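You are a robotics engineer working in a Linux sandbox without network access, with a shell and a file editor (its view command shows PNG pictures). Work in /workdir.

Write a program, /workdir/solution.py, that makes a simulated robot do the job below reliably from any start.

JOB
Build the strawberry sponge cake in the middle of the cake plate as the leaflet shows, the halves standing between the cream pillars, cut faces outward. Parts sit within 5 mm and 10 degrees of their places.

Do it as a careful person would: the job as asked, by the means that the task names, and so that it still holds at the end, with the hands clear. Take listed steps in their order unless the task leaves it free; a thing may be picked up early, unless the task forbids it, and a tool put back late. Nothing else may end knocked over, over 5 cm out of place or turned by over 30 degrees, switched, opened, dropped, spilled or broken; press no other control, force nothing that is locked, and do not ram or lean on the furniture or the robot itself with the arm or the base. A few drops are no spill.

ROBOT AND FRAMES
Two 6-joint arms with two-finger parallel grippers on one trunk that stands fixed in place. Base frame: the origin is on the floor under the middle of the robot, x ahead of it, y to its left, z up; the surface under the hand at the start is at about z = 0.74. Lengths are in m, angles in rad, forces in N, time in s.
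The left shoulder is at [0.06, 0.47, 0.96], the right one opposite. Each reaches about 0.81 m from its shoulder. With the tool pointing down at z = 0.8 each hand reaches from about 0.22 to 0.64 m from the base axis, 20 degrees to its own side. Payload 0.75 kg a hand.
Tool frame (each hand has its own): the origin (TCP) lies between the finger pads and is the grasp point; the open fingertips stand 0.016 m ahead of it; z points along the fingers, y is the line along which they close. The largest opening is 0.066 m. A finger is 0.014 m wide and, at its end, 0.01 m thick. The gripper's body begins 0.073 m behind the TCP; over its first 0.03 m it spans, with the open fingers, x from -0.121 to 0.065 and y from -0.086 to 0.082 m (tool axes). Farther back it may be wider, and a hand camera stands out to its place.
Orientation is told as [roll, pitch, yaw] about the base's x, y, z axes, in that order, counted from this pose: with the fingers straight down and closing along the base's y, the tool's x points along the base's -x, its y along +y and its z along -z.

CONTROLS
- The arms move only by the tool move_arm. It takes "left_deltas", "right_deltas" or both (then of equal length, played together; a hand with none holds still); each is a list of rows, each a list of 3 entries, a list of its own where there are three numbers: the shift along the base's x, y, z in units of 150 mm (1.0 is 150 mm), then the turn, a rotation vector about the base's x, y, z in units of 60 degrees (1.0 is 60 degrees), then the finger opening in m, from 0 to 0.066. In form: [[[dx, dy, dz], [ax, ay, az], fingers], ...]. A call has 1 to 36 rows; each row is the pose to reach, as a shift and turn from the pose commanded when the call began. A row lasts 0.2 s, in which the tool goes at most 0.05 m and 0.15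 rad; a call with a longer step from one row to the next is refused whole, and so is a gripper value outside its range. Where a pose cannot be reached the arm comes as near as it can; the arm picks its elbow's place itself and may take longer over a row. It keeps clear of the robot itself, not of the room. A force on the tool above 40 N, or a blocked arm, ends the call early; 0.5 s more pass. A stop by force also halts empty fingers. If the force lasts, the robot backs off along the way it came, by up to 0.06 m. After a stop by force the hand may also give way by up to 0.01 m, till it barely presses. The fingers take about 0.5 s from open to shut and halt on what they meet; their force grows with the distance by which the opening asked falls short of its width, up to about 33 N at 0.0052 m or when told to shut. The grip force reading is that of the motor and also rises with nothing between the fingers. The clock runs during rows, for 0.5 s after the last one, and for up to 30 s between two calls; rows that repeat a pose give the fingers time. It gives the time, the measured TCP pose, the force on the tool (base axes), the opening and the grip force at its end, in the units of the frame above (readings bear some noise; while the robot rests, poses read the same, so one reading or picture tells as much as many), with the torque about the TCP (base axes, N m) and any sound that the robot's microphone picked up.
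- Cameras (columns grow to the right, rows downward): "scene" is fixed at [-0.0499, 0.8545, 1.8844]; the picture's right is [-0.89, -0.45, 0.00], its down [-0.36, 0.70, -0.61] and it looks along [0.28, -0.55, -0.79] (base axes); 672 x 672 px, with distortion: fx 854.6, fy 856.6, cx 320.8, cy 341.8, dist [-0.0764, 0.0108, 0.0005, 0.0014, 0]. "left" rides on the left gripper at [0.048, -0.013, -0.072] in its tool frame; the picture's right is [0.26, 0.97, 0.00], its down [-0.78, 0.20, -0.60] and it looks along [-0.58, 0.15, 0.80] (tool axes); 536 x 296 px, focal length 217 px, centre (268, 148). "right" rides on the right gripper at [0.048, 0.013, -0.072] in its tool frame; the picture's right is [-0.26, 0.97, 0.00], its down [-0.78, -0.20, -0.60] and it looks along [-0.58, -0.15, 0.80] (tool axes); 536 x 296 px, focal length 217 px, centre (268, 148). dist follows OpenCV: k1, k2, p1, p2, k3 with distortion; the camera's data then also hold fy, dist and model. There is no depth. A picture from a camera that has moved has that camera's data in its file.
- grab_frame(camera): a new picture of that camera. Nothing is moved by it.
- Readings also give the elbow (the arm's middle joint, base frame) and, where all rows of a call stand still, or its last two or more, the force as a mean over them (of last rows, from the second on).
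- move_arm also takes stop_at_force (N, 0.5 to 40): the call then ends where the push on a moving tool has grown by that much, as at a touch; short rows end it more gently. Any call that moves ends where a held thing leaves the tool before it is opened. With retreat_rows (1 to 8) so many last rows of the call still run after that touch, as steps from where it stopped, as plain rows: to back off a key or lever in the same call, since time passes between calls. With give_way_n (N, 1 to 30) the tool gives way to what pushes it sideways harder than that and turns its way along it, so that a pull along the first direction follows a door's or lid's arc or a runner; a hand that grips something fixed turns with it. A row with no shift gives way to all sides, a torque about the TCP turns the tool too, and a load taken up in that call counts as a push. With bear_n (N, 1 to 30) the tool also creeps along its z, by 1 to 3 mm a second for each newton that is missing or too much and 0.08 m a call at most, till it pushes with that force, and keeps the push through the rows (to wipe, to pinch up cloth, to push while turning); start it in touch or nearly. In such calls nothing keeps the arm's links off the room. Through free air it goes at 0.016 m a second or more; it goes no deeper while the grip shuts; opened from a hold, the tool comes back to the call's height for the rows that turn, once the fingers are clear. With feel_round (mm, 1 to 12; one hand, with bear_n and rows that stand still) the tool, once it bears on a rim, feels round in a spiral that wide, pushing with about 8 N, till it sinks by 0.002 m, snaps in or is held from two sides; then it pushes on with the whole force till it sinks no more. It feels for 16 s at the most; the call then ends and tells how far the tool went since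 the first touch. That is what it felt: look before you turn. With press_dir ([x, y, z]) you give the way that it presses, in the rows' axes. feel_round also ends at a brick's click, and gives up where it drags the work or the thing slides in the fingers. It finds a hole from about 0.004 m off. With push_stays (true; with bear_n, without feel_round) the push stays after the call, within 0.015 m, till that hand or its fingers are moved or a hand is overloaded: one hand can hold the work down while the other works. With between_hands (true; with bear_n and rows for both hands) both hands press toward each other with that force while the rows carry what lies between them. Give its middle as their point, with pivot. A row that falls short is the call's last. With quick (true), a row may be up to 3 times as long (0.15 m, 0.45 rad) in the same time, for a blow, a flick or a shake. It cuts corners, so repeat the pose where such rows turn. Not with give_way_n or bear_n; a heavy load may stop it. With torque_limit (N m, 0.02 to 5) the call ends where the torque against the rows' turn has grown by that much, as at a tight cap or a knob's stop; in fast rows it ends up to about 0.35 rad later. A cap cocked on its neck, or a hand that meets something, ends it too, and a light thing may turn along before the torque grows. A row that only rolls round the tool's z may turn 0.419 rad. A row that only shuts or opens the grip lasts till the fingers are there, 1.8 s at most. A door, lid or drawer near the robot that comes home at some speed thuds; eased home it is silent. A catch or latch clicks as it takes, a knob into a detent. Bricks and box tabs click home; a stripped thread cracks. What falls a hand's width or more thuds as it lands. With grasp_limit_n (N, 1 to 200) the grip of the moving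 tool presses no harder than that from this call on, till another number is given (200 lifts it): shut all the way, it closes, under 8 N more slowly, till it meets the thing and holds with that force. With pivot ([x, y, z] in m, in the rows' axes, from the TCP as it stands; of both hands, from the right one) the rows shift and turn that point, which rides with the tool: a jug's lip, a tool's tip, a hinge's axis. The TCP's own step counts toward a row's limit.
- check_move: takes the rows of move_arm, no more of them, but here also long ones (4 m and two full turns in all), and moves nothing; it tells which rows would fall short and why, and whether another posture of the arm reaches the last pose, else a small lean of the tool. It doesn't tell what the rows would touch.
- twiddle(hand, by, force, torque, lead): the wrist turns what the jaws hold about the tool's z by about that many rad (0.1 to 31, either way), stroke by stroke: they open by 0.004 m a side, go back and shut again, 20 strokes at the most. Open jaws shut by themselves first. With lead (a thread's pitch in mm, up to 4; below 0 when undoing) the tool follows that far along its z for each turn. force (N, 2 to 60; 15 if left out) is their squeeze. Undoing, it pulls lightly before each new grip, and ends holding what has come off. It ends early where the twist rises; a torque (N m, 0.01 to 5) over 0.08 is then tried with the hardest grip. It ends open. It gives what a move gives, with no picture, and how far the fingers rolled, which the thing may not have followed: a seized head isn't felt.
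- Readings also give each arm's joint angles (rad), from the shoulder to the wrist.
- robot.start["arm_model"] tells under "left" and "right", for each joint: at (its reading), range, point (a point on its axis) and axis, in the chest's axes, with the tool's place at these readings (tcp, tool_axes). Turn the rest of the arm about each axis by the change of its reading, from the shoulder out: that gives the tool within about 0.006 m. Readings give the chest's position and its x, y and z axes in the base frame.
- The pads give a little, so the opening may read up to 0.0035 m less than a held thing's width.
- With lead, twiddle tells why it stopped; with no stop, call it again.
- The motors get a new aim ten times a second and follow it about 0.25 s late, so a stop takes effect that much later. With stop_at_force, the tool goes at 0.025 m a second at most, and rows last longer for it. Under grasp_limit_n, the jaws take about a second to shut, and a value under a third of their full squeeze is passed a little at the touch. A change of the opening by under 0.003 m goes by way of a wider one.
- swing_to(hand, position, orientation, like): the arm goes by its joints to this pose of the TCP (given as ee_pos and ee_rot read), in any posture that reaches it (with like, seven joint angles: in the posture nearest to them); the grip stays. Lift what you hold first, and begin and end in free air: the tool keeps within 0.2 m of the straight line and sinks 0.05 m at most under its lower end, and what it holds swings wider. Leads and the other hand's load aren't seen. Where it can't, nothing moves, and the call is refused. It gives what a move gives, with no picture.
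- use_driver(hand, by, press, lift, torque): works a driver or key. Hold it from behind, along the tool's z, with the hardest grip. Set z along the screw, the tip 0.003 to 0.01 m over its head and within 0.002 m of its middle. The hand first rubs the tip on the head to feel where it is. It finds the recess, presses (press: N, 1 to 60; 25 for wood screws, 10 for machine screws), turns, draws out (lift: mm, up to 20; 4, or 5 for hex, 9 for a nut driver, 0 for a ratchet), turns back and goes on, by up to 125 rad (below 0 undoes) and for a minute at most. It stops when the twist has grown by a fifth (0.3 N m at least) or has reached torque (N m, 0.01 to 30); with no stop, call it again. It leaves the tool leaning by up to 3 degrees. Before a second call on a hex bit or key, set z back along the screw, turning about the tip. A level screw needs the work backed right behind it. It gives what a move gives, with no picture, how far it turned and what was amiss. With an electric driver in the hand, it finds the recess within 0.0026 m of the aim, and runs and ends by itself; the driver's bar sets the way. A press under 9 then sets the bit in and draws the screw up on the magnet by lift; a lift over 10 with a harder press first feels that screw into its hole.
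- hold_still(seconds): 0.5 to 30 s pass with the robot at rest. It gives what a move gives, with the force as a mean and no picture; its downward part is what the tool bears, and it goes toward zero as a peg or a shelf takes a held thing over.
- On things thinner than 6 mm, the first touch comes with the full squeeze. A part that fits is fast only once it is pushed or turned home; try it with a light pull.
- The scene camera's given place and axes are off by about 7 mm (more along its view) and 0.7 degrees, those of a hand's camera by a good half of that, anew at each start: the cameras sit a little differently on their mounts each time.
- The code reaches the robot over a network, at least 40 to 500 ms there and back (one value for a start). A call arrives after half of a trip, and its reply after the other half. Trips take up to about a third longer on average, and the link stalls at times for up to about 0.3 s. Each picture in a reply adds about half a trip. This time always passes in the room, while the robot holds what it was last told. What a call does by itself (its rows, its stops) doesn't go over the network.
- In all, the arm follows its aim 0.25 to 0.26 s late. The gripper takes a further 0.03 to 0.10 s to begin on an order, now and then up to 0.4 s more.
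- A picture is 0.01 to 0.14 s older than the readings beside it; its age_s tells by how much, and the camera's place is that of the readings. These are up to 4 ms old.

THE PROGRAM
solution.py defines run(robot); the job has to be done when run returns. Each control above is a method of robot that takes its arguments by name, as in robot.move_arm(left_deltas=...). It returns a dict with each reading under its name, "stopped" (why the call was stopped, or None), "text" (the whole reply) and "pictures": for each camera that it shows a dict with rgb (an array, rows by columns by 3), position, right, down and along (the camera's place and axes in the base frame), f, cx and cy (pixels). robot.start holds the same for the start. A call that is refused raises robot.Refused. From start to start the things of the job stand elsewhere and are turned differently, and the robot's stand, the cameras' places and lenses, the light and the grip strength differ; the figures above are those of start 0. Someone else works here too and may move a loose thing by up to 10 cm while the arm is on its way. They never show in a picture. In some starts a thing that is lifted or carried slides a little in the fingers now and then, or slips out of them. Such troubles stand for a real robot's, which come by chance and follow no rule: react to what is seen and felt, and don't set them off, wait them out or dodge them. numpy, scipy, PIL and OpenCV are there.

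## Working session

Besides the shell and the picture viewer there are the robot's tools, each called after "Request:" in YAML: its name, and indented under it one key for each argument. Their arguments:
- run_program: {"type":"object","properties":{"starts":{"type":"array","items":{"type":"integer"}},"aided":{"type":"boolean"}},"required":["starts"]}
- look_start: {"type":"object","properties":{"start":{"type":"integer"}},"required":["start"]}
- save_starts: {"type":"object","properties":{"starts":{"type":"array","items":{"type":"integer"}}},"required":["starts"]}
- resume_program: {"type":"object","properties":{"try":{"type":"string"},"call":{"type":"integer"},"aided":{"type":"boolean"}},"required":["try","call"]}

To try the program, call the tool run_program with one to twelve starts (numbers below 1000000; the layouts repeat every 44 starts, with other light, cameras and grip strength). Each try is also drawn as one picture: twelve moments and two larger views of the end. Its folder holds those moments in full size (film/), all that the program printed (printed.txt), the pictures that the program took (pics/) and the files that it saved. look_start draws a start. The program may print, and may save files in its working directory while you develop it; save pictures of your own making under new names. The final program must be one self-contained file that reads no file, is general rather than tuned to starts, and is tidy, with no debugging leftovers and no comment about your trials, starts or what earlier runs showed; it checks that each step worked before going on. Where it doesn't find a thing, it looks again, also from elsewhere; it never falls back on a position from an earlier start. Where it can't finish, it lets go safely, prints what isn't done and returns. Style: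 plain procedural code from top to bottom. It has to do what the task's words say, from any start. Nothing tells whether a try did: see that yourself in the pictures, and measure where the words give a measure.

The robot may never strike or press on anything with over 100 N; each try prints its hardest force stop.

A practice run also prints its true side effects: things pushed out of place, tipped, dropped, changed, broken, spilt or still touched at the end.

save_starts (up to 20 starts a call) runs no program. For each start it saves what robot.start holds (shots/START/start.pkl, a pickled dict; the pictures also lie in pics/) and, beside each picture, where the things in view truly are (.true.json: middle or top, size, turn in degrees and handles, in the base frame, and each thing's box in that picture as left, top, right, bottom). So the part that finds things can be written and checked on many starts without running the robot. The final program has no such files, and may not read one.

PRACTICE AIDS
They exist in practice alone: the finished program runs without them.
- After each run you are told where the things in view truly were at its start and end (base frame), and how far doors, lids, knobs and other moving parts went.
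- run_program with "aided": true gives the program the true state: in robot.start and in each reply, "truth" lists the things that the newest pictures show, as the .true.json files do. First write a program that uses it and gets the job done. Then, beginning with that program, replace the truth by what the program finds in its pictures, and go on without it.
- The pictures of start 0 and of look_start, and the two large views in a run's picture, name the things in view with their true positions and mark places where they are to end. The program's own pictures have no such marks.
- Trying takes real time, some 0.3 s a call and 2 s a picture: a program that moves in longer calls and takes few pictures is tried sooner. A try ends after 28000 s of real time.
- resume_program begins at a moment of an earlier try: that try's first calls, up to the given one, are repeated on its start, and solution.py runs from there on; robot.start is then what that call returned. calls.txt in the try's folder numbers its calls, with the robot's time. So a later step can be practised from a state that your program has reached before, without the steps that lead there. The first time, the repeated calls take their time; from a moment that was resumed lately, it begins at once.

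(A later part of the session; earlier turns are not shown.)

```bash
cd /workdir && cat src/40_camera.py src/50_parts.py
```

```text
# ---------------------------------------------------------------- cameras

def picture_axes(picture):
    return np.array([picture["right"], picture["down"], picture["along"]]).T


def camera_pose(hand, q, errors):
    """Where the camera truly is when the joints read q."""
    shift, axes = world.arm[hand].mount
    p, R = forward(hand, q, errors)
    return p + R @ (shift + errors[MOUNT_SHIFT]), R @ rotation(errors[MOUNT_TURN]) @ axes


def project(view, points):
    local = (points - view.p) @ view.R
    return local[..., :2] / np.maximum(local[..., 2:], 0.004) * view.f + view.centre


def snap(hand):
    """A picture of a hand's camera, as colour maps that are blank where the fingers are."""
    arm, picture = world.arm[hand], world.robot.grab_frame(camera=hand)["pictures"][hand]
    R = picture_axes(picture) @ arm.mount[1].T
    view = Record(hand=hand, f=picture["f"], centre=np.array([picture["cx"], picture["cy"]]),
                  q=readings(hand, picture["position"] - R @ arm.mount[0], R))
    view.p, view.R = camera_pose(hand, view.q, arm.errors)
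    light = np.log(picture["rgb"].astype(np.float32) + 12)
    blind = np.zeros(light.shape[:2], np.uint8)
    for sign in (1, -1):
        points = place(*forward(hand, view.q), finger(gap(hand), sign))
        cv2.fillConvexPoly(blind, cv2.convexHull(project(view, points).astype(np.int32)), 1)
    light[cv2.dilate(blind, np.ones((13, 13), np.uint8)) > 0] = np.nan
    r, g, b = np.moveaxis(light, -1, 0)
    view.maps = {"red": r - g + 0.6 * (b - g), "green": g - r + 0.6 * (g - b), "dark": -r, "wood": g - b}
    return view


def sample(view, colour, pixels):
    return map_coordinates(view.maps[colour], [pixels[..., 1], pixels[..., 0]], order=1, cval=np.nan)


def colour_at(view, colour, points):
    return sample(view, colour, project(view, points))


def average(values, axis=0, doubt=0.0):
    """The mean of the values that were seen, drawn toward zero where few were."""
    values = np.asarray(values)
    return np.nansum(values, axis) / (np.isfinite(values).sum(axis) + doubt + 1e-9)


def in_sight(eye, points, obstacles):
    ray = (eye - points)[..., None, :]
    offset, rise = obstacles[:, :2] - points[..., None, :2], obstacles[:, 3] - points[..., None, 2]
    share = np.clip((offset * ray[..., :2]).sum(-1) / (length(ray[..., :2]) ** 2 + 1e-9), 0, rise / ray[..., 2])
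    return ~((length(offset - share[..., None] * ray[..., :2]) < obstacles[:, 2] - 0.002) & (rise > 0.003)).any(-1)


def ground_grid(around, reach, step):
    x, y = (np.arange(c - r, c + r + step / 2, step) for c, r in zip(around[:2], np.broadcast_to(reach, 2)))
    return np.stack(np.broadcast_arrays(x[:, None], y, around[2]), -1)


def best_of(candidates, scores):
    index = np.unravel_index(np.argmax(scores), scores.shape)
    return candidates[index], scores[index]


# ---------------------------------------------------------------- plate and sponges

def border_score(views, points, normals, coarseness):
    """How well wood shows outside a border and none inside it."""
    shift = (0.002 + 0.008 * coarseness) * normals
    return np.mean([np.clip(np.nan_to_num(colour_at(view, "wood", points + shift) - colour_at(view, "wood", points - shift)),
                            -0.3, 0.3).mean(-1) for view in views], 0)


def spot_plate(views, near, reach):
    """Roughly where the plate is, going by its edge."""
    grid, normals = ground_grid(np.r_[near[:2], PLATE_TOP], reach, 0.01), outward(np.arange(32) * np.pi / 16)
    return best_of(grid, border_score(views, grid[..., None, :] + 0.11 * normals, normals, 2.5))[0]


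def plate_votes(view, grid, step):
    """How well a thin green ring of the plate's size shows round each point of the grid."""
    top = np.nan_to_num(colour_at(view, "green", grid), nan=0.0).astype(np.float32)
    ridge = np.clip(top - cv2.medianBlur(top, 5), 0, 0.1) * (top > -0.15)
    offsets = length(ground_grid(np.zeros(3), 0.1, step)) - KINDS["plate"].circles[0][3]
    ring, halo = np.exp(-(offsets / 0.004) ** 2), np.exp(-(offsets / 0.01) ** 2)
    return cv2.filter2D(ridge, -1, ring / ring.sum() - halo / halo.sum(), borderType=cv2.BORDER_CONSTANT)


def find_plate(views, near):
    grid = ground_grid(np.r_[near[:2], PLATE_TOP], 0.15, 0.002)
    votes = np.mean([plate_votes(view, grid, 0.002) for view in views], 0)
    p, score = best_of(grid[50:-50, 50:-50], votes[50:-50, 50:-50])
    return new_thing("plate", np.r_[p[:2], TABLE]), score


def band_votes(view, feet):
    """How well the pink band of a sponge shows for each of these feet."""
    around = feet[..., None, :] + 0.079 * outward(bearing(view.p - feet)[..., None] + np.linspace(-1, 1, 9))
    below, low, high, above = (colour_at(view, "red", around + z * UP) for z in (-0.005, 0.006, 0.016, 0.027))
    votes = np.clip(np.minimum(low - below, high - above), -0.05, 0.15)
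    return np.moveaxis(np.where(unit(view.p - around)[..., 2] < 0.92, votes, np.nan), -1, 0)


def find_sponge(kind, views, near, reach, others=()):
    grid = ground_grid(near, reach, 0.004)
    if world.trays:
        grid[..., 2] = floor_under(grid, for_sponge=True)
    votes = average(np.vstack([band_votes(view, grid) for view in views]), doubt=5)
    for other in others:
        votes[length(grid - other) < 0.05] = 0
    p, score = best_of(grid, votes)
    return new_thing(kind, p), score


def nest_score(view, sponge, yaws):
    rings = np.vstack([lathe([(radius, z)]) + (x, y, 0) for x, y, z, radius, _, _ in KINDS[sponge.kind].circles[2:]])
    return np.clip(colour_at(view, "red", place(sponge.p, turn(2, yaws), rings)), 0, 0.4)


def pillar_score(view, sponge, yaws):
    feet = sponge.p + 0.064 * outward(yaws[:, None] + np.arange(6) * SIXTH)
    pixels, normals = outline(view, feet.reshape(-1, 1, 3) + PILLAR, 48)
    step = sample(view, "dark", pixels + 1.2 * normals) - sample(view, "dark", pixels - 1.2 * normals)
    return np.minimum(np.abs(step), 0.25).reshape(len(yaws), -1)


def find_yaw(views, sponge):
    """Turns the sponge's record by the least angle that matches its pillars or nests to the pictures."""
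    yaws = bearing(sponge.R[:, 0]) + np.radians(np.arange(-30, 30, 0.5))
    score = pillar_score if sponge.kind == "pillared sponge" else nest_score
    scores = average(np.hstack([score(view, sponge, yaws) for view in views]), 1)
    sponge.R = turn(2, yaws[gaussian_filter1d(scores, 2, mode="wrap").argmax()])


def trace(view, thing, reach):
    """Finds the thing's circles in a picture, at most reach pixels from where they are expected."""
    rays, circles, scales = [], [], []
    steps = np.arange(-reach - 6, reach + 6.1, 0.25)
    for x, y, z, radius, colour, look in KINDS[thing.kind].circles:
        ring = outward(np.linspace(0, 2 * np.pi, int(800 * radius), endpoint=False))
        points, out = place(thing.p, thing.R, radius * ring + (x, y, z)), ring @ thing.R.T
        pixels = project(view, points)
        across = unit(project(view, points + 1e-4 * np.cross(thing.R[:, 2], out)) - pixels)[:, ::-1] * (1, -1)
        across *= np.sign((across * (project(view, points + 1e-4 * UP) - pixels)).sum(-1))[:, None]
        profile = sample(view, colour, pixels[:, None] + across[:, None] * steps[:, None])
        soft = gaussian_filter1d(profile, 3, axis=1, truncate=2)
        if look == "line":
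            response = soft - np.maximum(np.roll(soft, 12, 1), np.roll(soft, -12, 1))
        elif look == "rope":
            response = gaussian_filter1d(profile, 8, axis=1, truncate=2) - gaussian_filter1d(profile, 24, axis=1, truncate=1)
        else:
            response = (np.roll(soft, 3, 1) - np.roll(soft, -3, 1)) * (1 if look == "top" else -1)
        response = response[:, 24:-24]
        best = response.argmax(1)
        good = (response.max(1) > 0.04) & (best > 0) & (best < response.shape[1] - 1)
        good &= in_sight(view.p, points, posts(without=thing)) & (length(points - view.p) < 0.5)
        if look in ("top", "foot"):
            good &= (unit(view.p - points) * out).sum(-1) > 0.35
        found = pixels + across * steps[24:-24][best, None]
        rays.append(np.c_[(found - view.centre) / view.f, np.ones(len(found))][good])
        circles.append(np.tile((x, y, z, radius), (good.sum(), 1)))
        scales.append(1e4 * np.abs((across * (project(view, points + 1e-4 * out) - pixels)).sum(-1))[good])
    return Record(view=view, thing=thing, rays=np.vstack(rays), circles=np.vstack(circles), scales=np.hstack(scales))


def misfit(sighting, camera, pose):
    """By how many pixels the traced points miss their circles."""
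    eye, rays = (camera[0] - pose[0]) @ pose[1], sighting.rays @ camera[1].T @ pose[1]
    points = eye + rays * ((sighting.circles[:, 2] - eye[2]) / rays[:, 2])[:, None]
    return (length(points[:, :2] - sighting.circles[:, :2]) - sighting.circles[:, 3]) * sighting.scales


def adjust(sightings, tolerance, hands=()):
    """Fits the things, and the errors of these hands, to the sightings; returns how many points fit in each."""
    things = list({id(s.thing): s.thing for s in sightings}.values())
    views = list({id(s.view): s.view for s in sightings}.values())

    def unpack(x):
        moves, errors = x[:3 * len(things)].reshape(-1, 3), dict(zip(hands, x[3 * len(things):].reshape(-1, len(NO_ERRORS))))
        poses = {id(t): (t.p + (a, b, 0), turn(2, c) @ t.R) for t, (a, b, c) in zip(things, moves)}
        cameras = {id(v): camera_pose(v.hand, v.q, errors[v.hand]) if v.hand in hands else (v.p, v.R) for v in views}
        return poses, cameras, errors

    def misfits(x):
        poses, cameras, _ = unpack(x)
        return [misfit(s, cameras[id(s.view)], poses[id(s.thing)]) for s in sightings]

    likely = np.hstack([np.full(3 * len(things), 0.3)] + [LIKELY_ERRORS] * len(hands))
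    x = np.hstack([np.zeros(3 * len(things))] + [world.arm[hand].errors for hand in hands])
    for _ in range(4):
        miss = np.hstack(misfits(x))
        slopes = np.stack([(np.hstack(misfits(x + 1e-6 * e)) - miss) / 1e-6 for e in np.eye(len(x))], -1)
        step = np.zeros(len(x))
        for _ in range(8):
            weighted = slopes.T / (1 + ((miss + slopes @ step) / tolerance) ** 2) / 9
            step = -np.linalg.solve(weighted @ slopes + np.diag(likely ** -2), weighted @ miss + x / likely ** 2)
        x += step
        if np.abs(step).max() < 0.003:
            break
    counts = np.array([(np.abs(miss) < 1.5).sum() for miss in misfits(x)])
    poses, cameras, errors = unpack(x)
    for thing in things:
        thing.p, thing.R = poses[id(thing)]
    for view in views:
        view.p, view.R = cameras[id(view)]
    for hand in hands:
        world.arm[hand].errors = errors[hand]
    return counts


# ---------------------------------------------------------------- small parts, trays and leaflet

def search(score, p, R, spread, rounds=10):
    """Breeds the poses (p, R) toward the best score(p, R, coarseness); returns the best one and its score."""
    for k in range(rounds):
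        coarseness = 0.72 ** k
        best = np.repeat(np.argsort(-score(p, R, coarseness))[:max(4, 20 - 3 * k)], max(6, 2 * k))
        moves = dice.normal(size=(len(best), 6)) * spread * coarseness
        moves[np.r_[True, np.diff(best) != 0]] = 0
        p, R = p[best] + moves[:, :3], rotation(moves[:, 3:]) @ R[best]
    scores = score(p, R, 0.0)
    return p[scores.argmax()], R[scores.argmax()], scores.max()


def outline(view, points, count=32):
    """Evenly spaced pixels on the outline of each convex body, and the outward normals there."""
    pixels = project(view, points)
    compass = outward(np.arange(24) * np.pi / 12)[:, :2]
    corners = np.take_along_axis(pixels, (compass @ np.swapaxes(pixels, 1, 2)).argmax(-1)[..., None], 1)
    sides = np.roll(corners, -1, 1) - corners
    ends = np.cumsum(length(sides), 1)
    marks = ends[:, -1:] * (np.arange(count) + 0.5) / count
    rows, side = np.arange(len(points))[:, None], (ends[:, None] < marks[..., None]).sum(-1)
    along = unit(sides[rows, side])
    return corners[rows, side] + sides[rows, side] - along * (ends[rows, side] - marks)[..., None], along[..., ::-1] * (1, -1)


def contrast(view, colour, points, coarseness):
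    """How much more of the colour lies inside each body's outline than outside it, point by point."""
    pixels, normals = outline(view, points)
    width = 1.2 + 0.004 * coarseness * view.f / length(points[0, 0] - view.p)
    inside, outside = (np.clip(sample(view, colour, pixels + k * width * normals), 0, 0.8) for k in (-1, 1))
    return np.tanh(2 * (inside - outside))


def floor_under(p, for_sponge=False):
    """The height of what lies under these points; a sponge rests on the other's pillars."""
    floor = np.full(p.shape[:-1], TABLE)
    for tray in world.trays:
        floor = np.where(over_rim(tray, p) < 0, TRAY_FLOOR, floor)
    for thing in world.things:
        if thing.kind in ("plate", "pedestal") or "sponge" in thing.kind:
            shape = KINDS[thing.kind].posts
            top = thing.p[2] + (shape[:, 2].max() if for_sponge else shape[0, 2])
            floor = np.where(length((p - thing.p)[..., :2]) < shape[0, 3], np.maximum(floor, top), floor)
    return floor


def match(kind, views, p, R, coarseness=0.0):
    """How well the pictures show a part with its middle at each of these poses."""
    return np.mean([average(contrast(view, colour, place(p, R, points - middle(kind)), coarseness), -1, doubt=4)
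                    for view in views for colour, points in KINDS[kind].bodies], 0)


def fit_part(kind, views, near, doubt, way):
    """The pose of a part with its middle near a point; way is "standing", "lying" or "stuck" upright in a hole."""
    points = hull(kind) - middle(kind)

    def above_floor(p, R):
        return p[..., 2] + (R[..., 2, :] @ points.T).min(-1) - floor_under(p)

    def rest(p, R):
        return p - above_floor(p, R)[..., None] * UP if way == "standing" else p

    def score(p, R, coarseness):
        afloat = np.maximum(0, np.abs(above_floor(p, R)) - 0.005) * (way == "lying")
        return match(kind, views, rest(p, R), R, coarseness) - 20 * afloat

    count = 600 if way == "lying" else 200
    free = np.array([1, 1, way != "standing", way == "lying", way == "lying", 1])
    R = Rotation.random(count, dice).as_matrix() if way == "lying" else turn(2, dice.uniform(-np.pi, np.pi, count))
    p = near + dice.normal(size=(count, 3)) * free[:3] * doubt
    if way == "lying":
        p -= above_floor(p, R)[:, None] * UP
    p, R, best = search(score, p, R, free * ([0.003] * 3 + [0.3] * 3), 12 if way == "lying" else 10)
    p = rest(p, R)
    if KINDS[kind].spins > 1:
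        R = turn(2, bearing(R[:, 2])) @ turn(1, np.arccos(min(1, R[2, 2])))
    thing = new_thing(kind, p - R @ middle(kind), R)
    thing.score = best
    return thing


def sponge_bulk():
    return np.reshape([(*thing.p[:2], 0.08, posts_of(thing)[1, 3]) for thing in world.things if "sponge" in thing.kind], (-1, 4))


def colour_spots(views, colour, height):
    """Points at a height over the table where all pictures agree on a strong colour, the largest spots first."""
    grid = ground_grid(np.array([world.back - 0.21, 0, 0]), (0.21, 0.72), 0.003)
    grid[..., 2] = floor_under(grid) + height
    votes = []
    for view in views:
        strength = np.clip((colour_at(view, colour, grid) - 0.25) / 0.3, 0, 1)
        strength[length(grid - view.p) > 0.6] = np.nan
        seen = np.isfinite(strength)
        strength[seen] = np.where(in_sight(view.p, grid[seen], sponge_bulk()), strength[seen], np.nan)
        votes.append(strength)
    agreed = (average(votes, doubt=0.45) > 0.72) & (grid[..., 0] > world.front - 0.01)
    size = cv2.GaussianBlur(agreed.astype(np.float32), (0, 0), 2)
    spots = []
    while size.max() > 0.2:
        spots.append(best_of(grid, size)[0])
        size[length((grid - spots[-1])[..., :2]) < 0.024] = 0
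    return spots


def best_views(views, point, count):
    """The nearest pictures that show the point."""
    ring = point + 0.015 * outward(np.arange(6) * SIXTH)
    shown = [view for view in views
             if (np.isfinite(colour_at(view, "red", ring)) & in_sight(view.p, ring, sponge_bulk())).mean() > 0.8]
    return sorted(shown, key=lambda view: length(view.p - point))[:count]


def find_tray(views, near, reach):
    along = np.linspace(-0.85, 0.85, 14)[:, None]
    normals = np.repeat(outward(np.arange(4) * np.pi / 2), len(along), 0)
    rim = (normals + np.tile(along, (4, 1)) * np.cross(UP, normals)) * np.r_[TRAY_HALF, 0]
    p = ground_grid(np.r_[near[:2], TRAY_RIM - 0.002], reach, 0.01).reshape(-1, 3)
    p, R, score = search(lambda p, R, coarseness: border_score(views, place(p, R, rim), place(0 * p, R, normals), coarseness),
                         p, turn(2, np.zeros(len(p))), np.array([0.008, 0.008, 0, 0, 0, 0.03]))
    return Record(p=p, R=R, score=score)


def find_wood_end(views, start, direction):
    """The x at which the table's wood ends, going from start ahead (1) or back (-1)."""
    grid = ground_grid(np.r_[start[:2] + (0.2 * direction, 0), TABLE], (0.2, 0.12), 0.004)
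    wood = np.median(average([colour_at(view, "wood", grid) for view in views]), 1)[::direction]
    steps = gaussian_filter1d(wood, 1.5, order=1)
    return grid[::direction, 0, 0][np.argmax(steps < 0.5 * steps.min()) + 1]
```

```bash
cd /workdir && cat src/55_look.py src/57_find.py; cat dev/hook.py dev/wrap.py dev/lg.sh dev/ed.py
```

```text
# ---------------------------------------------------------------- looking

def viewpoints(hand, target, distance, aims, without):
    """Free hand poses that put the target at one of the aims in the picture, the lines of view, and how hidden it is."""
    shift, axes = world.arm[hand].mount
    heading, tilt, aim = (a.ravel() for a in np.meshgrid(np.arange(-180, 180, 20), np.arange(-30, 61, 15), range(len(aims))))
    R = attitude(np.radians(heading), np.radians(tilt))
    gaze = unit(np.c_[np.array(aims) * (SIDE[hand], 1), np.ones(len(aims))]) @ axes.T
    line = (R @ gaze[aim, :, None])[..., 0]
    eye = target - distance * line
    p = eye - R @ shift
    good = reachable(hand, p, R) & (line[:, 2] < -0.45) & (p[:, 2] > (TABLE if world.trays else ABOVE_ALL))
    good[good] = hand_room(hand, p[good], R[good]) > 0.025
    spots = target + 0.01 * np.vstack([np.eye(3), -np.eye(3)[:2]])
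    hidden = 1 - in_sight(eye[good, None], spots, posts(without)).mean(-1)
    return p[good], R[good], line[good], hidden


def look(hand, target, distance, aims, steepness, without=None, count=2):
    """Takes pictures of the target from different sides, with as little travel as may be."""
    use(hand)
    stretches = np.array([1, 1.3, 1.7, 2.2])
    options = [viewpoints(hand, target, distance * stretch, aims, without) for stretch in stretches]
    p, R, line, hidden = (np.concatenate(column) for column in zip(*options))
    if not len(p):
        raise Unfinished("the %s hand cannot look at %s" % (hand, target.round(2)))
    farther = np.repeat(stretches, [len(option[0]) for option in options])
    views = []
    for _ in range(count):
        cost = (0.6 * np.abs(inverse(hand, p, R) - joints(hand)).max(-1) + 2.5 * np.abs(line[:, 2] + steepness)
                + 3 * hidden + 2 * farther + 0.2 * dice.random(len(p)))
        for view in views:
            cost += 10 * np.maximum(0, 0.55 - length(line - unit(target - view.p)))
        travel(hand, p[cost.argmin()], R[cost.argmin()])
        views.append(snap(hand))
    return views


def look_all_round(hand, target, count):
    """Takes pictures of the target in postures that differ as much as may be."""
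    use(hand)
    options = [viewpoints(hand, target, distance, WIDE_AIMS, None) for distance in (0.19, 0.25, 0.31)]
    p, R, _, _ = (np.concatenate(column) for column in zip(*options))
    q = inverse(hand, p, R)
    spread = q * (2, 1, 1, 1, 1, 0.6)
    chosen = [int(np.argmin(length(p - target) + np.abs(q[:, 5])))] if len(p) else []
    while 0 < len(chosen) < count:
        gaps = length(spread[:, None] - spread[chosen]).min(1)
        chosen.append(int(np.argmax(np.where(np.abs(q[:, 5]) < 2.2, gaps, 0))))
    views = []
    for k in sorted(chosen, key=lambda k: q[k, 5]):
        travel(hand, p[k], R[k])
        views.append(snap(hand))
    return views


def overview(hand, askew=0.0):
    """Pictures of this hand's side of the table, from high up; askew turns the hand for a fresh look."""
    use(hand)
    fingers(hand, WIDEST)
    views = []
    for x, y, heading, tilt in OVERVIEW:
        travel(hand, np.array([x, y * SIDE[hand], 1.02]), attitude(np.radians(heading * SIDE[hand]) + askew, np.radians(tilt)))
        views.append(snap(hand))
    return views


# ---------------------------------------------------------------- knowing where things are

def the(kind):
    return known(kind)[0]


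def calibrate(views, near):
    """Finds each arm's errors from the plate's rings in pictures from many sides."""
    sightings = []
    for view in views:
        seen, score = find_plate([view], near)
        if score > 0.003:
            sightings.append(trace(view, seen, 6))
    log("calibrate", near, [sum(s.view.hand == hand for s in sightings) for hand in HANDS])
    if min(sum(s.view.hand == hand for s in sightings) for hand in HANDS) < 4:
        raise Lost("the plate")
    plate = new_thing("plate", np.median([s.thing.p for s in sightings], 0))
    for sighting in sightings:
        sighting.thing = plate
    adjust(sightings, 20, HANDS)
    adjust(sightings, 2, HANDS)
    adjust([trace(view, plate, 4) for view in views], 1, HANDS)
    return plate


def look_at_sponge(hand, p, without):
    use(hand)
    fingers(hand, WIDEST)
    return look(hand, p + 0.015 * UP, 0.24, CAKE_AIMS, 0.7, without)


def survey(askew):
    """Finds the plate, the sponges and the trays, and calibrates both arms on them; returns the pictures."""
    usual = {hand: np.array([0.58, 0.32 * SIDE[hand], PEDESTAL]) for hand in HANDS}
    world.things, world.trays = [], []
    views = overview("left", askew) + overview("right", askew)
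    plate = spot_plate(views, np.array([0.5, 0.0]), 0.24)
    for hand, kind in SPONGES.items():
        sponge, score = find_sponge(kind, [view for view in views if view.hand == hand], usual[hand], 0.18)
        if score < 0.015:
            raise Lost("the " + kind)
        world.things.append(sponge)
    world.back = min(sponge.p[0] for sponge in world.things) + 0.09
    for hand, kind in SPONGES.items():
        views += look_all_round(hand, plate, 5) + look_at_sponge(hand, the(kind).p, the(kind))
    world.things = [calibrate(views, plate)]
    for hand, kind in SPONGES.items():
        own = [view for view in views if view.hand == hand]
        world.things.append(find_sponge(kind, own, usual[hand], 0.18)[0])
        find_yaw(own[-2:], the(kind))
    for reach in (5, 3, 2):
        counts = adjust([trace(view, thing, reach) for view in views for thing in world.things], reach / 4, HANDS)
    log("survey", counts.reshape(len(views), -1).T, [np.degrees(world.arm[h].errors[:6]) for h in HANDS])
    if counts.reshape(len(views), -1).sum(0).min() < 60:
        raise Lost("the plate or a sponge")
    for hand, kind in SPONGES.items():
        sponge = the(kind)
        tray = find_tray([view for view in views if length(view.p - sponge.p) < 0.5], sponge.p - (0.075, 0, 0), 0.04)
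        world.trays.append(tray)
        for fixture, x, y in (("pedestal", 0.075, 0), ("holder", -0.026, -0.099 * SIDE[hand])):
            world.things.append(new_thing(fixture, np.r_[(tray.p + tray.R @ (x, y, 0))[:2], TRAY_FLOOR]))
    between = np.mean([tray.p for tray in world.trays], 0)
    world.back, world.front = find_wood_end(views, between, 1), find_wood_end(views, between, -1)
    return views


def layers():
    """The plate and the sponges that lie on it, from the bottom up."""
    sponges = [thing for thing in known("pillared sponge") + known("nested sponge")
               if length((thing.p - the("plate").p)[:2]) < 0.065]
    return [the("plate")] + sponges


def on_cake(thing):
    return length((centre(thing) - layers()[-1].p)[:2]) < 0.08 and centre(thing)[2] > PLATE_TOP + 0.03


def missing(kind):
    return KINDS[kind].count - len(known(kind))


def add_parts(views, spots, kinds, way):
    """Takes the spots that look most like a missing part for such parts; returns the other spots."""
    fits = [(fit_part(kind, best_views(views, spot, 3), spot, 0.004, way), spot)
            for spot in spots for kind in kinds if missing(kind)]
    for part, spot in sorted(fits, key=lambda fit: -fit[0].score):
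        enough = KINDS[part.kind].sure * (0.65 if on_cake(part) else 1)
        if missing(part.kind) and part.score > enough and any(spot is other for other in spots):
            world.things.append(part)
            spots = [other for other in spots if other is not spot and
                     length(other - centre(part)) > length(hull(part.kind)[:, :2]).max() + 0.008]
    return spots


def take_stock(views):
    """Finds anew all small parts that are not on the cake."""
    world.things = [thing for thing in world.things if thing.kind not in SMALL or on_cake(thing)]
    taken = [centre(thing) for thing in world.things if thing.kind in SMALL]
    red, green = ([spot for spot in colour_spots(views, colour, height)
                   if best_views(views, spot, 1) and all(length((spot - p)[:2]) > 0.02 for p in taken)]
                  for colour, height in (("red", 0.014), ("green", 0.008)))
    red = add_parts(views, red, ("half", "berry"), "standing")
    red = add_parts(views, red, ("rose",), "lying")
    add_parts(views, red, ("half", "berry"), "lying")
    heads = [holder.p + 0.0775 * UP for holder in known("holder")]
    add_parts(views, [head for head in heads if best_views(views, head, 1)], ("pick",), "stuck")
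    add_parts(views, green, ("pick",), "lying")


def search_table(kind):
    """Looks over the whole table, from new sides each time, till all parts of this kind are known."""
    for _ in range(4):
        if not missing(kind):
            return
        hands, askew = sorted(HANDS, key=lambda hand: world.arm[hand].parked), dice.uniform(-0.6, 0.6)
        views = [view for hand in hands for view in overview(hand, askew)]
        for sponge in filter(missing, ("pillared sponge", "nested sponge")):
            others = [other.p for other in world.things if "sponge" in other.kind]
            found, score = find_sponge(sponge, views, np.array([world.back - 0.2, 0, 0]), (0.16, 0.6), others)
            log("refound", sponge, found.p, score)
            world.things += [found] * bool(score > 0.025)
        views += sight(hands[-1], layers())
        take_stock(views)
        log("stock", [missing(k) for k in SMALL])
    if missing(kind):
        raise Unfinished("a %s cannot be found" % kind)


def fit_round(views, stack):
    """Fits a stack of round things to the pictures; tells whether enough of each one's circles were found."""
    for reach in (7, 4, 2):
        if "sponge" in stack[-1].kind:
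            find_yaw(views, stack[-1])
        counts = adjust([trace(view, thing, reach) for thing in stack for view in views], reach / 4)
    log("counts", counts)
    return counts.reshape(len(stack), -1).sum(1)[[0, -1]].min() >= 25


def take_along(riders, before, after):
    """Moves the records of things that stand on one that has moved."""
    motion = after.R @ before.R.T
    for rider in riders:
        rider.p, rider.R = after.p + motion @ (rider.p - before.p), motion @ rider.R


def sight(hand, stack):
    """Measures the plate with its sponges, or one sponge, afresh; looks farther round if it has moved."""
    base, before = stack[0], [new_thing(thing.kind, thing.p, thing.R) for thing in stack]
    riders = [[thing for thing in world.things if thing.kind in SMALL and on_cake(thing)
               and layer.kind == ("pillared sponge" if thing.kind == "half" else "nested sponge")] for layer in stack]
    views = []
    for attempt in range(4):
        views = look_at_sponge(hand, stack[-1].p, stack[-1])
        if fit_round(views, stack):
            break
        world.things = [thing for thing in world.things if not any(thing is layer for layer in stack)]
        views += overview(hand, dice.uniform(-0.6, 0.6)) if attempt else []
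        for layer, old in zip(stack, before):
            if layer.kind == "plate":
                found, _ = find_plate(views, spot_plate(views, old.p, 0.13))
            else:
                found, _ = find_sponge(layer.kind, views, *((old.p, 0.13) if layer is base else (base.p, 0.06)))
            layer.p, layer.R = found.p, old.R
            world.things.append(layer)
    else:
        raise Unfinished("the %s cannot be found" % stack[-1].kind)
    log("sight", hand, [(t.kind[:3], (t.p - b.p)[:2] * 1e3, round(np.degrees(bearing(t.R[:, 0])), 1)) for t, b in zip(stack, before)])
    for layer, old, group in zip(stack, before, riders):
        take_along(group, old, layer)
        layer.seen_by = hand
    return views


def examine(hand, thing):
    """Measures a small part in two close pictures."""
    kind, near, shape = thing.kind, centre(thing), KINDS[thing.kind]
    use(hand)
    if kind == "rose":
        fingers(hand, WIDEST)
    views = look(hand, near, 0.15, WIDE_AIMS if kind == "rose" else CLOSE_AIMS, 0.95, thing)
    upright, way = thing.R[2, 2] > 0.98, "stuck" if shape.sunk else "standing"
    found = fit_part(kind, views, near, 0.004, way if upright else "lying")
    if found.score < shape.sure + 0.1:
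        other = fit_part(kind, views, near, 0.008, "lying" if upright or shape.sunk else way)
        log("other", "%.2f %.2f" % (found.score, other.score), other.R[2, 2])
        if other.score > found.score + 0.08 and (other.R[2, 2] < 0.85 or not upright):
            found = other
    log("examine", hand, kind, "%.2f" % found.score, (centre(found) - near) * 1e3, "tilt %.0f" % np.degrees(np.arccos(min(1, found.R[2, 2]))))
    if found.score < 0.65 * shape.sure:
        forget(thing)
        raise Lost("a " + kind)
    thing.p, thing.R, thing.seen_by, thing.views = found.p, found.R, hand, views


def measure(hand, thing):
    if thing.kind in SMALL:
        examine(hand, thing)
    else:
        sight(hand, layers() if any(thing is layer for layer in layers()) else [thing])


# ================= dev hooks
import pickle, time, traceback
np.set_printoptions(precision=1, suppress=True, linewidth=200)
DEV = Record(file=None, shots=[], t0=time.time(), tag='', stages=[], moves=[])
def log(*a):
    if DEV.file is None: DEV.file = open('log.txt', 'w')
    print('%6.1f %5.0f %4.0f' % (world.reply['clock'], time.time() - DEV.t0, time.process_time()), *a, file=DEV.file, flush=True)
class Spy:
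    def __init__(self, robot): self.r, self.start, self.Refused, self.n = robot, robot.start, robot.Refused, 0
    def move_arm(self, **k):
        self.n += 1
        r = self.r.move_arm(**k)
        if r['stopped'] or not r['text'].startswith('clock'): log('STOPPED', r['stopped'], r['text'].split('clock')[0][:300].replace('\n', ' '))
        for key in r:
            if 'sound' in key and r[key]: log('SOUND', r[key])
        return r
    def grab_frame(self, camera):
        self.n += 1
        r = self.r.grab_frame(camera=camera)
        if camera != 'scene':
            pic = dict(r['pictures'][camera]); pic['rgb'] = cv2.imencode('.png', pic['rgb'])[1]
            DEV.shots.append(dict(hand=camera, pic=pic, truth=r.get('truth'), tag=DEV.tag, call=self.n, state={k: v for k, v in world.reply.items() if k not in ('text', 'pictures', 'truth')},
                                  errors={h: world.arm[h].errors.copy() for h in HANDS}, things=[(t.kind, t.p.copy(), t.R.copy()) for t in world.things]))
        return r
_send = send
def send(hand, poses, **k):
    arm = world.arm[hand]; moving = arm.moving.copy(); r = _send(hand, poses, **k)
    DEV.moves.append(dict(hand=hand, poses=poses, read=read_pose(hand), moving=moving, load=len(arm.load), clock=world.reply['clock'], force=world.reply[hand + '_contact_force'], ran=r, opening=arm.opening, gap=gap(hand), who=traceback.extract_stack()[-3].name + '<' + traceback.extract_stack()[-4].name))
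    return r
def dump():
    start = {k: v for k, v in world.robot.start.items()}
    pickle.dump(dict(start=start, shots=DEV.shots, moves=DEV.moves, errors={h: world.arm[h].errors for h in HANDS}), open('log.pkl', 'wb'))
def _held(*a): DEV.shots[-1]['held'] = a
def _mark(kind):
    log('MARK', kind, 'call', world.robot.n)
    state = {k: v for k, v in vars(world).items() if k not in ('robot', 'reply')}
    keep = [(t, t.__dict__.pop('views', None)) for t in world.things]
    pickle.dump(state, open('mark_%d.pkl' % world.robot.n, 'wb'))
    for t, v in keep:
        if v is not None: t.views = v
DEV.held, DEV.mark = _held, _mark
_run = run
def run(robot):
    try: _run(Spy(robot))
    except Exception: log(traceback.format_exc()); print(traceback.format_exc())
    finally:
        log('END', [(t.kind, (t.p * 1e3).round(1), round(np.degrees(bearing(t.R[:, 0])))) for t in world.things if t.kind not in ('pedestal', 'holder')]); dump()
# usage: lg.sh RUN from to [exclude-regex]
sed 's/array//g; s/np.float64//g; s/np.int64//g; s/  */ /g; s/\[ /[/g; s/ \]/]/g' /workdir/runs/$1/log.txt | awk -v a=$2 -v b=$3 '($1+0>=a && $1+0<=b){$2="";$3="";print}' | grep -Ev "${4:-xxxx}" | cut -c1-${5:-170}
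def sub(path, old, new, count=1):
    path=path if path.startswith('/') else '/workdir/src/'+path
    s=open(path).read(); assert old in s,(path,old); open(path,'w').write(s.replace(old,new,count))
def between(path, a, b, new):
    path=path if path.startswith('/') else '/workdir/src/'+path
    s=open(path).read(); i=s.index(a); j=s.index(b,i+1) if b else len(s); open(path,'w').write(s[:i]+new+s[j:])
```

```bash
cd /workdir && ls; ls runs/015_start0 runs/015_start0/film | head -40; ls dev; cat dev/off.py; cat dev/simjob.py dev/simplan.py dev/simrose.py
```

```text
dev
pics
runs
shots
solution.py
src
start0
view
runs/015_start0:
calls.txt
film
film.png
log.pkl
log.txt
pics
printed.txt
solution.py

runs/015_start0/film:
00_0s.png
01_18s.png
02_43s.png
03_62s.png
04_92s.png
05_131s.png
06_168s.png
07_199s.png
08_252s.png
09_297s.png
10_370s.png
11_435s.png
arm0.py
base0.py
bundle.py
c1.py
c2.py
c3.py
cal0.pkl
cal1.pkl
cal12.pkl
cal_006_start49.pkl
cal_006_start5.pkl
cal_006_start93.pkl
collect.py
e1.py
e2.py
ed.py
f1.py
geo.py
hook.py
i1.py
i10.py
i11.py
i2.py
i3.py
i4.py
i5.py
i6.py
i7.py
i8.py
i9.py
kin.py
l1.py
l2.py
lay.py
lg.sh
m1.py
mk.sh
mock.py
mont.py
off.py
old
overview.py
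p1.py
p2.py
p3.py
p4.py
p5.py
plot.py
rect.py
shots.py
sight12.pkl
simjob.py
simplan.py
simrose.py
t_rose.py
wrap.py
"""Offline harness: loads the source parts and replays logged pictures."""
import glob,pickle,sys,time,os
for f in sorted(glob.glob('/workdir/src/*.py')): exec(compile(open(f).read(),f,'exec'))
np.set_printoptions(precision=2,suppress=True,linewidth=170)
def log(*a): print(*a)
DEV=Record(tag="",stages=[],mark=lambda k:None,held=lambda *a:None)
def boot(start):
    world.reply=start; world.things=[]; world.trays=[]; world.lane=[]; world.back=0.56; world.front=0.0; world.arm={}
    for h in HANDS:
        p,R=read_pose(h); pic=start['pictures'][h]
        world.arm[h]=Record(errors=NO_ERRORS,mount=(R.T@(pic['position']-p),R.T@picture_axes(pic)),opening=WIDEST,load=np.zeros((0,3)),parked=False,moving=np.zeros(6))
def replay(h,r,state):
    world.robot=Record(grab_frame=lambda camera:r); world.reply=state
    v=snap(h); v.rgb=r['pictures'][h]['rgb']; v.truth=r.get('truth'); return v
def sheet(ims,cols,path='/workdir/view/a.png'):
    H=max(i.shape[0] for i in ims);W=max(i.shape[1] for i in ims)
    ims=[cv2.copyMakeBorder(i,0,H-i.shape[0]+2,0,W-i.shape[1]+2,0) for i in ims]
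    while len(ims)%cols: ims.append(np.zeros_like(ims[0]))
    cv2.imwrite(path,np.vstack([np.hstack(ims[k:k+cols]) for k in range(0,len(ims),cols)]))
NAMES={'cake plate':'plate','pillared sponge':'pillared sponge','nested sponge':'nested sponge','strawberry half':'half','hulled strawberry':'berry','flower pick':'pick','sugar rose':'rose'}
def load(run):
    D=pickle.load(open(f'/workdir/runs/{run}/log.pkl','rb')); boot(D['start']); return D
def shot(s):
    pic=dict(s['pic']); pic['rgb']=cv2.imdecode(pic['rgb'],1)
    v=replay(s['hand'],dict(pictures={s['hand']:pic},truth=s['truth']),s['state']); v.tag=s['tag']; v.call=s['call']; return v
def truth(D):
    T={}
    for t in (D['start'].get('truth') or [])+[t for s in D['shots'] for t in s['truth'] or []]: T[t['name'],tuple(np.round(t['centre'],2))]=t
    return list(T.values())
def bgr(v): return np.ascontiguousarray(v.rgb[:,:,::-1])
def top(v,x0=.15,x1=.85,y0=-.7,y1=.7,z=.74,res=.003):
    X=np.stack(np.broadcast_arrays(np.arange(x1,x0,-res)[:,None],np.arange(y1,y0,-res),z),-1); u=project(v,X).astype(np.float32)
    im=cv2.remap(bgr(v),u[...,0],u[...,1],cv2.INTER_LINEAR); im[~np.isfinite(sample(v,'red',u))]=0; return im
def setup(s,run='012',cal='dev/cal12.pkl'):
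    C=pickle.load(open('/workdir/'+cal,'rb')); D=load(f'{run}_start{s}')
    for h in HANDS: world.arm[h].errors=C[s][0][h]
    world.things=[new_thing(*t) for t in C[s][1]]; T=truth(D)
    a=np.array([[x for x in T if NAMES.get(x['name'])==t.kind][0]['centre'][:2] for t in world.things]); b=np.array([t.p[:2] for t in world.things])
    za,zb=a@[1,1j],b@[1,1j]; r=((zb-zb.mean())*np.conj(za-za.mean())).sum(); r/=abs(r)
    for t in T:
        z=(complex(*t['centre'][:2])-za.mean())*r+zb.mean(); t['c']=np.array([z.real,z.imag,t['centre'][2]]); t['a']=np.radians(t['yaw'])+np.angle(r); t['kind']=NAMES.get(t['name'],t['name'])
    return D,T,[shot(x) for x in D['shots']]
def crop(v,t,size=0.03,out=200,bodies=True,text=''):
    c=t.p+t.R@(middle(t.kind) if t.kind not in('rose','pick') else np.array([0,0,.035 if t.kind=='rose' else .05])); u=project(v,c); w=size*v.f/((c-v.p)@v.R[:,2]); k=out/2/w
    im=cv2.warpAffine(bgr(v),np.array([[k,0,out/2-k*u[0]],[0,k,out/2-k*u[1]]]),(out,out),flags=cv2.INTER_CUBIC); im=(255*(im/255.)**0.75).astype(np.uint8)
    for col,hull in KINDS[t.kind].bodies if bodies else []:
        for x in outline(v,place(t.p,t.R,hull)[None])[0][0]: cv2.circle(im,tuple(np.round((x-u)*k+out/2).astype(int)),1,(255,255,0),-1)
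    return cv2.putText(im,text,(2,12),0,0.4,(0,255,255))
def trays(V):
    world.trays=[find_tray([v for v in V if length(v.p-sp.p)<0.5],sp.p-(0.075,0,0),0.03) for sp in world.things[1:3]]; world.back=world.things[1].p[0]+0.115; world.front=world.back-0.395
"""Runs the job logic on true layouts with perfect execution."""
exec(open('/workdir/dev/simplan.py').read().split("def goals_for")[0])
OUT=[]
def log(*a): pass
def measure(hand,t): t.seen_by=hand
def sight(hand,stack):
    for t in stack: t.seen_by=hand
def search_table(kind): pass
def carry(hop):
    rough=hop.grip is not None
    if not rough: choose_spins(hop)
    t=hop.thing
    for h in HANDS: world.arm[h].parked=h!=hop.hand
    riders=[o for o in known('half') if t.kind=='pillared sponge' and on_cake(o)]; before=new_thing(t.kind,t.p,t.R)
    t.p,t.R=hop.end.p,hop.end.R; take_along(riders,before,t)
    direct=min(offset(t,g) for g in places(t.kind))<0.1
    OUT.append({'pillared sponge':'S','nested sponge':'N'}.get(t.kind,t.kind[0])+hop.hand[0].upper()+('t' if hop.turns else '%.0f'%hop.cost if direct else '>')+'!'*rough)
if __name__=='__main__':
  for i in map(int,sys.argv[1:]):
    from_truth(i); c=the('plate').p; t0=time.time(); OUT.clear(); n={k:len(known(k)) for k in KINDS}
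    for kinds in (["pillared sponge", "half", "pillared sponge"],["nested sponge"],["berry","pick"]):
        for kind in kinds:
            try:
                while kind in SMALL and kind!='pick' and missing(kind):
                    p,R=resting_places(new_thing(kind,[0,0,0])); k=dice.choice(np.flatnonzero((p[:,1]*(1 if kind=='half' else -1)>0.25)&(p[:,0]<0.55))); world.things.append(new_thing(kind,p[k],R[k]))
                if known(kind): build(kind)
            except Unfinished as e: OUT.append('FAIL-'+kind)
            except IndexError: OUT.append('?')
    print(i,*['%.2f'%length((c-SHOULDER[h])[:2]) for h in HANDS],*OUT,'%.0fs'%(time.time()-t0),flush=True)
"""Runs the planner on true layouts with perfect execution."""
exec(open('/workdir/dev/off.py').read())
sys.path.insert(0,'/workdir/dev'); import lay
def from_truth(i):
    boot(lay.start(i)); T=lay.things(i)
    for t in T:
        k=NAMES.get(t['name'])
        if not k or k=='rose': continue
        R=turn(2,np.radians(t['yaw']+(30 if 'sponge' in k else 0))); p=np.array([*t['centre'][:2],t['foot_top_z'][0]])
        if k=='half': p=p+R[:,0]*0.0077
        world.things.append(new_thing(k,p,R))
        if 'sponge' in k:
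            A=turn(2,np.radians(t['yaw']+90)); tr=Record(p=np.r_[p[:2],TRAY_FLOOR]-0.075*A[:,0],R=A); world.trays.append(tr)
            world.things+=[new_thing('pedestal',np.r_[p[:2],TRAY_FLOOR]),new_thing('holder',tr.p+A@(-0.026,-0.099*np.sign(p[1]),0))]
    world.back=known('pillared sponge')[0].p[0]+0.11; world.front=world.back-0.385
def goals_for(kind,c):
    a=np.arange(6)*SIXTH; c=np.r_[c[:2],0]
    return {'pillared sponge':[new_thing(kind,c+0.75*UP)],'nested sponge':[new_thing(kind,c+0.814*UP)],
     'half':[new_thing(kind,c+0.78*UP+0.07*outward(x+SIXTH/2),turn(2,x+SIXTH/2)) for x in a],
     'berry':[new_thing(kind,c+0.844*UP+0.056*outward(x)) for x in a],'pick':[new_thing(kind,c+0.791*UP)],'rose':[new_thing(kind,c+0.842*UP)]}[kind]
def simulate(i,verbose=False):
    out=''
    for kind in ('pillared sponge','half','nested sponge','berry','pick','rose'):
        goals=goals_for(kind,known('plate')[0].p); out+=' |'
        if kind=='rose' and not known('rose'):
            p,R=resting_places(new_thing('rose',[0,0,0])); k=dice.choice(np.flatnonzero(p[:,1]<0)); world.things.append(new_thing('rose',p[k],R[k]))
        loose=known(kind)
        for _ in range(20):
            if not goals or not loose: break
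            try: hop=plan(loose,goals)
            except Unfinished: out+=' FAIL%d'%len(goals); 
            else:
                hop.thing.p,hop.thing.R=hop.end.p,hop.end.R
                out+=' '+hop.hand[0].upper()+('%.1f'%hop.cost if hop.end is hop.goal else '>')
                if hop.end is hop.goal: goals=[g for g in goals if g is not hop.goal]; loose=[t for t in loose if t is not hop.thing]
                continue
            for t,g in zip(loose,goals): t.p,t.R=g.p,g.R
            break
    return out
if __name__=='__main__':
  for i in map(int,sys.argv[1:]):
    from_truth(i); c=known('plate')[0].p; t0=time.time()
    print(i,[round(float(length((c-SHOULDER[h])[:2])),2) for h in HANDS],simulate(i),'%.0fs'%(time.time()-t0),flush=True)
exec(open('/workdir/dev/simjob.py').read().split("if __name__")[0])
def finish(i):
    from_truth(i); c=the('plate').p
    for k,z in (('pillared sponge',0.01),('nested sponge',0.074)): the(k).p=c+z*UP; the(k).R=np.eye(3)
    world.things=[t for t in world.things if t.kind not in SMALL]
    for k in ('berry','pick'): world.things+=places(k)
def lay_rose(xy,tilt,yaw):
    R=turn(2,np.radians(yaw))@turn(1,np.radians(tilt)); pts=hull('rose')-middle('rose'); p=np.r_[xy,0.0]; p[2]=floor_under(p)
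    world.things.append(new_thing('rose',p-R@middle('rose')-(pts@R[2]).min()*UP,R))
if __name__=='__main__':
  dice=np.random.default_rng(int(sys.argv[1]))
  for n in range(int(sys.argv[2])):
    i=dice.integers(34); finish(i)
    while True:
        xy=np.array([dice.uniform(world.front+0.02,world.back-0.035),dice.uniform(-0.62,0.62)]); d=min(length(xy-SHOULDER[h][:2]) for h in HANDS)
        if d<0.74 and (length(posts()[:,:2]-xy)-posts()[:,2]).min()>0.04 and min(abs(over_rim(t,np.r_[xy,0])) for t in world.trays)>0.025 and (d>0.6 or n%3==0): break
    tilt,yaw=dice.choice([64,64,87,151,180]),dice.uniform(-180,180); lay_rose(xy,tilt,yaw); OUT.clear(); t0=time.time()
    try: build('rose')
    except Unfinished as e: OUT.append('FAIL')
    print(i,xy,'d %.2f back %.2f'%(d,world.back-xy[0]),tilt,'%.0f'%yaw,*OUT,'%.0fs'%(time.time()-t0),flush=True)
```

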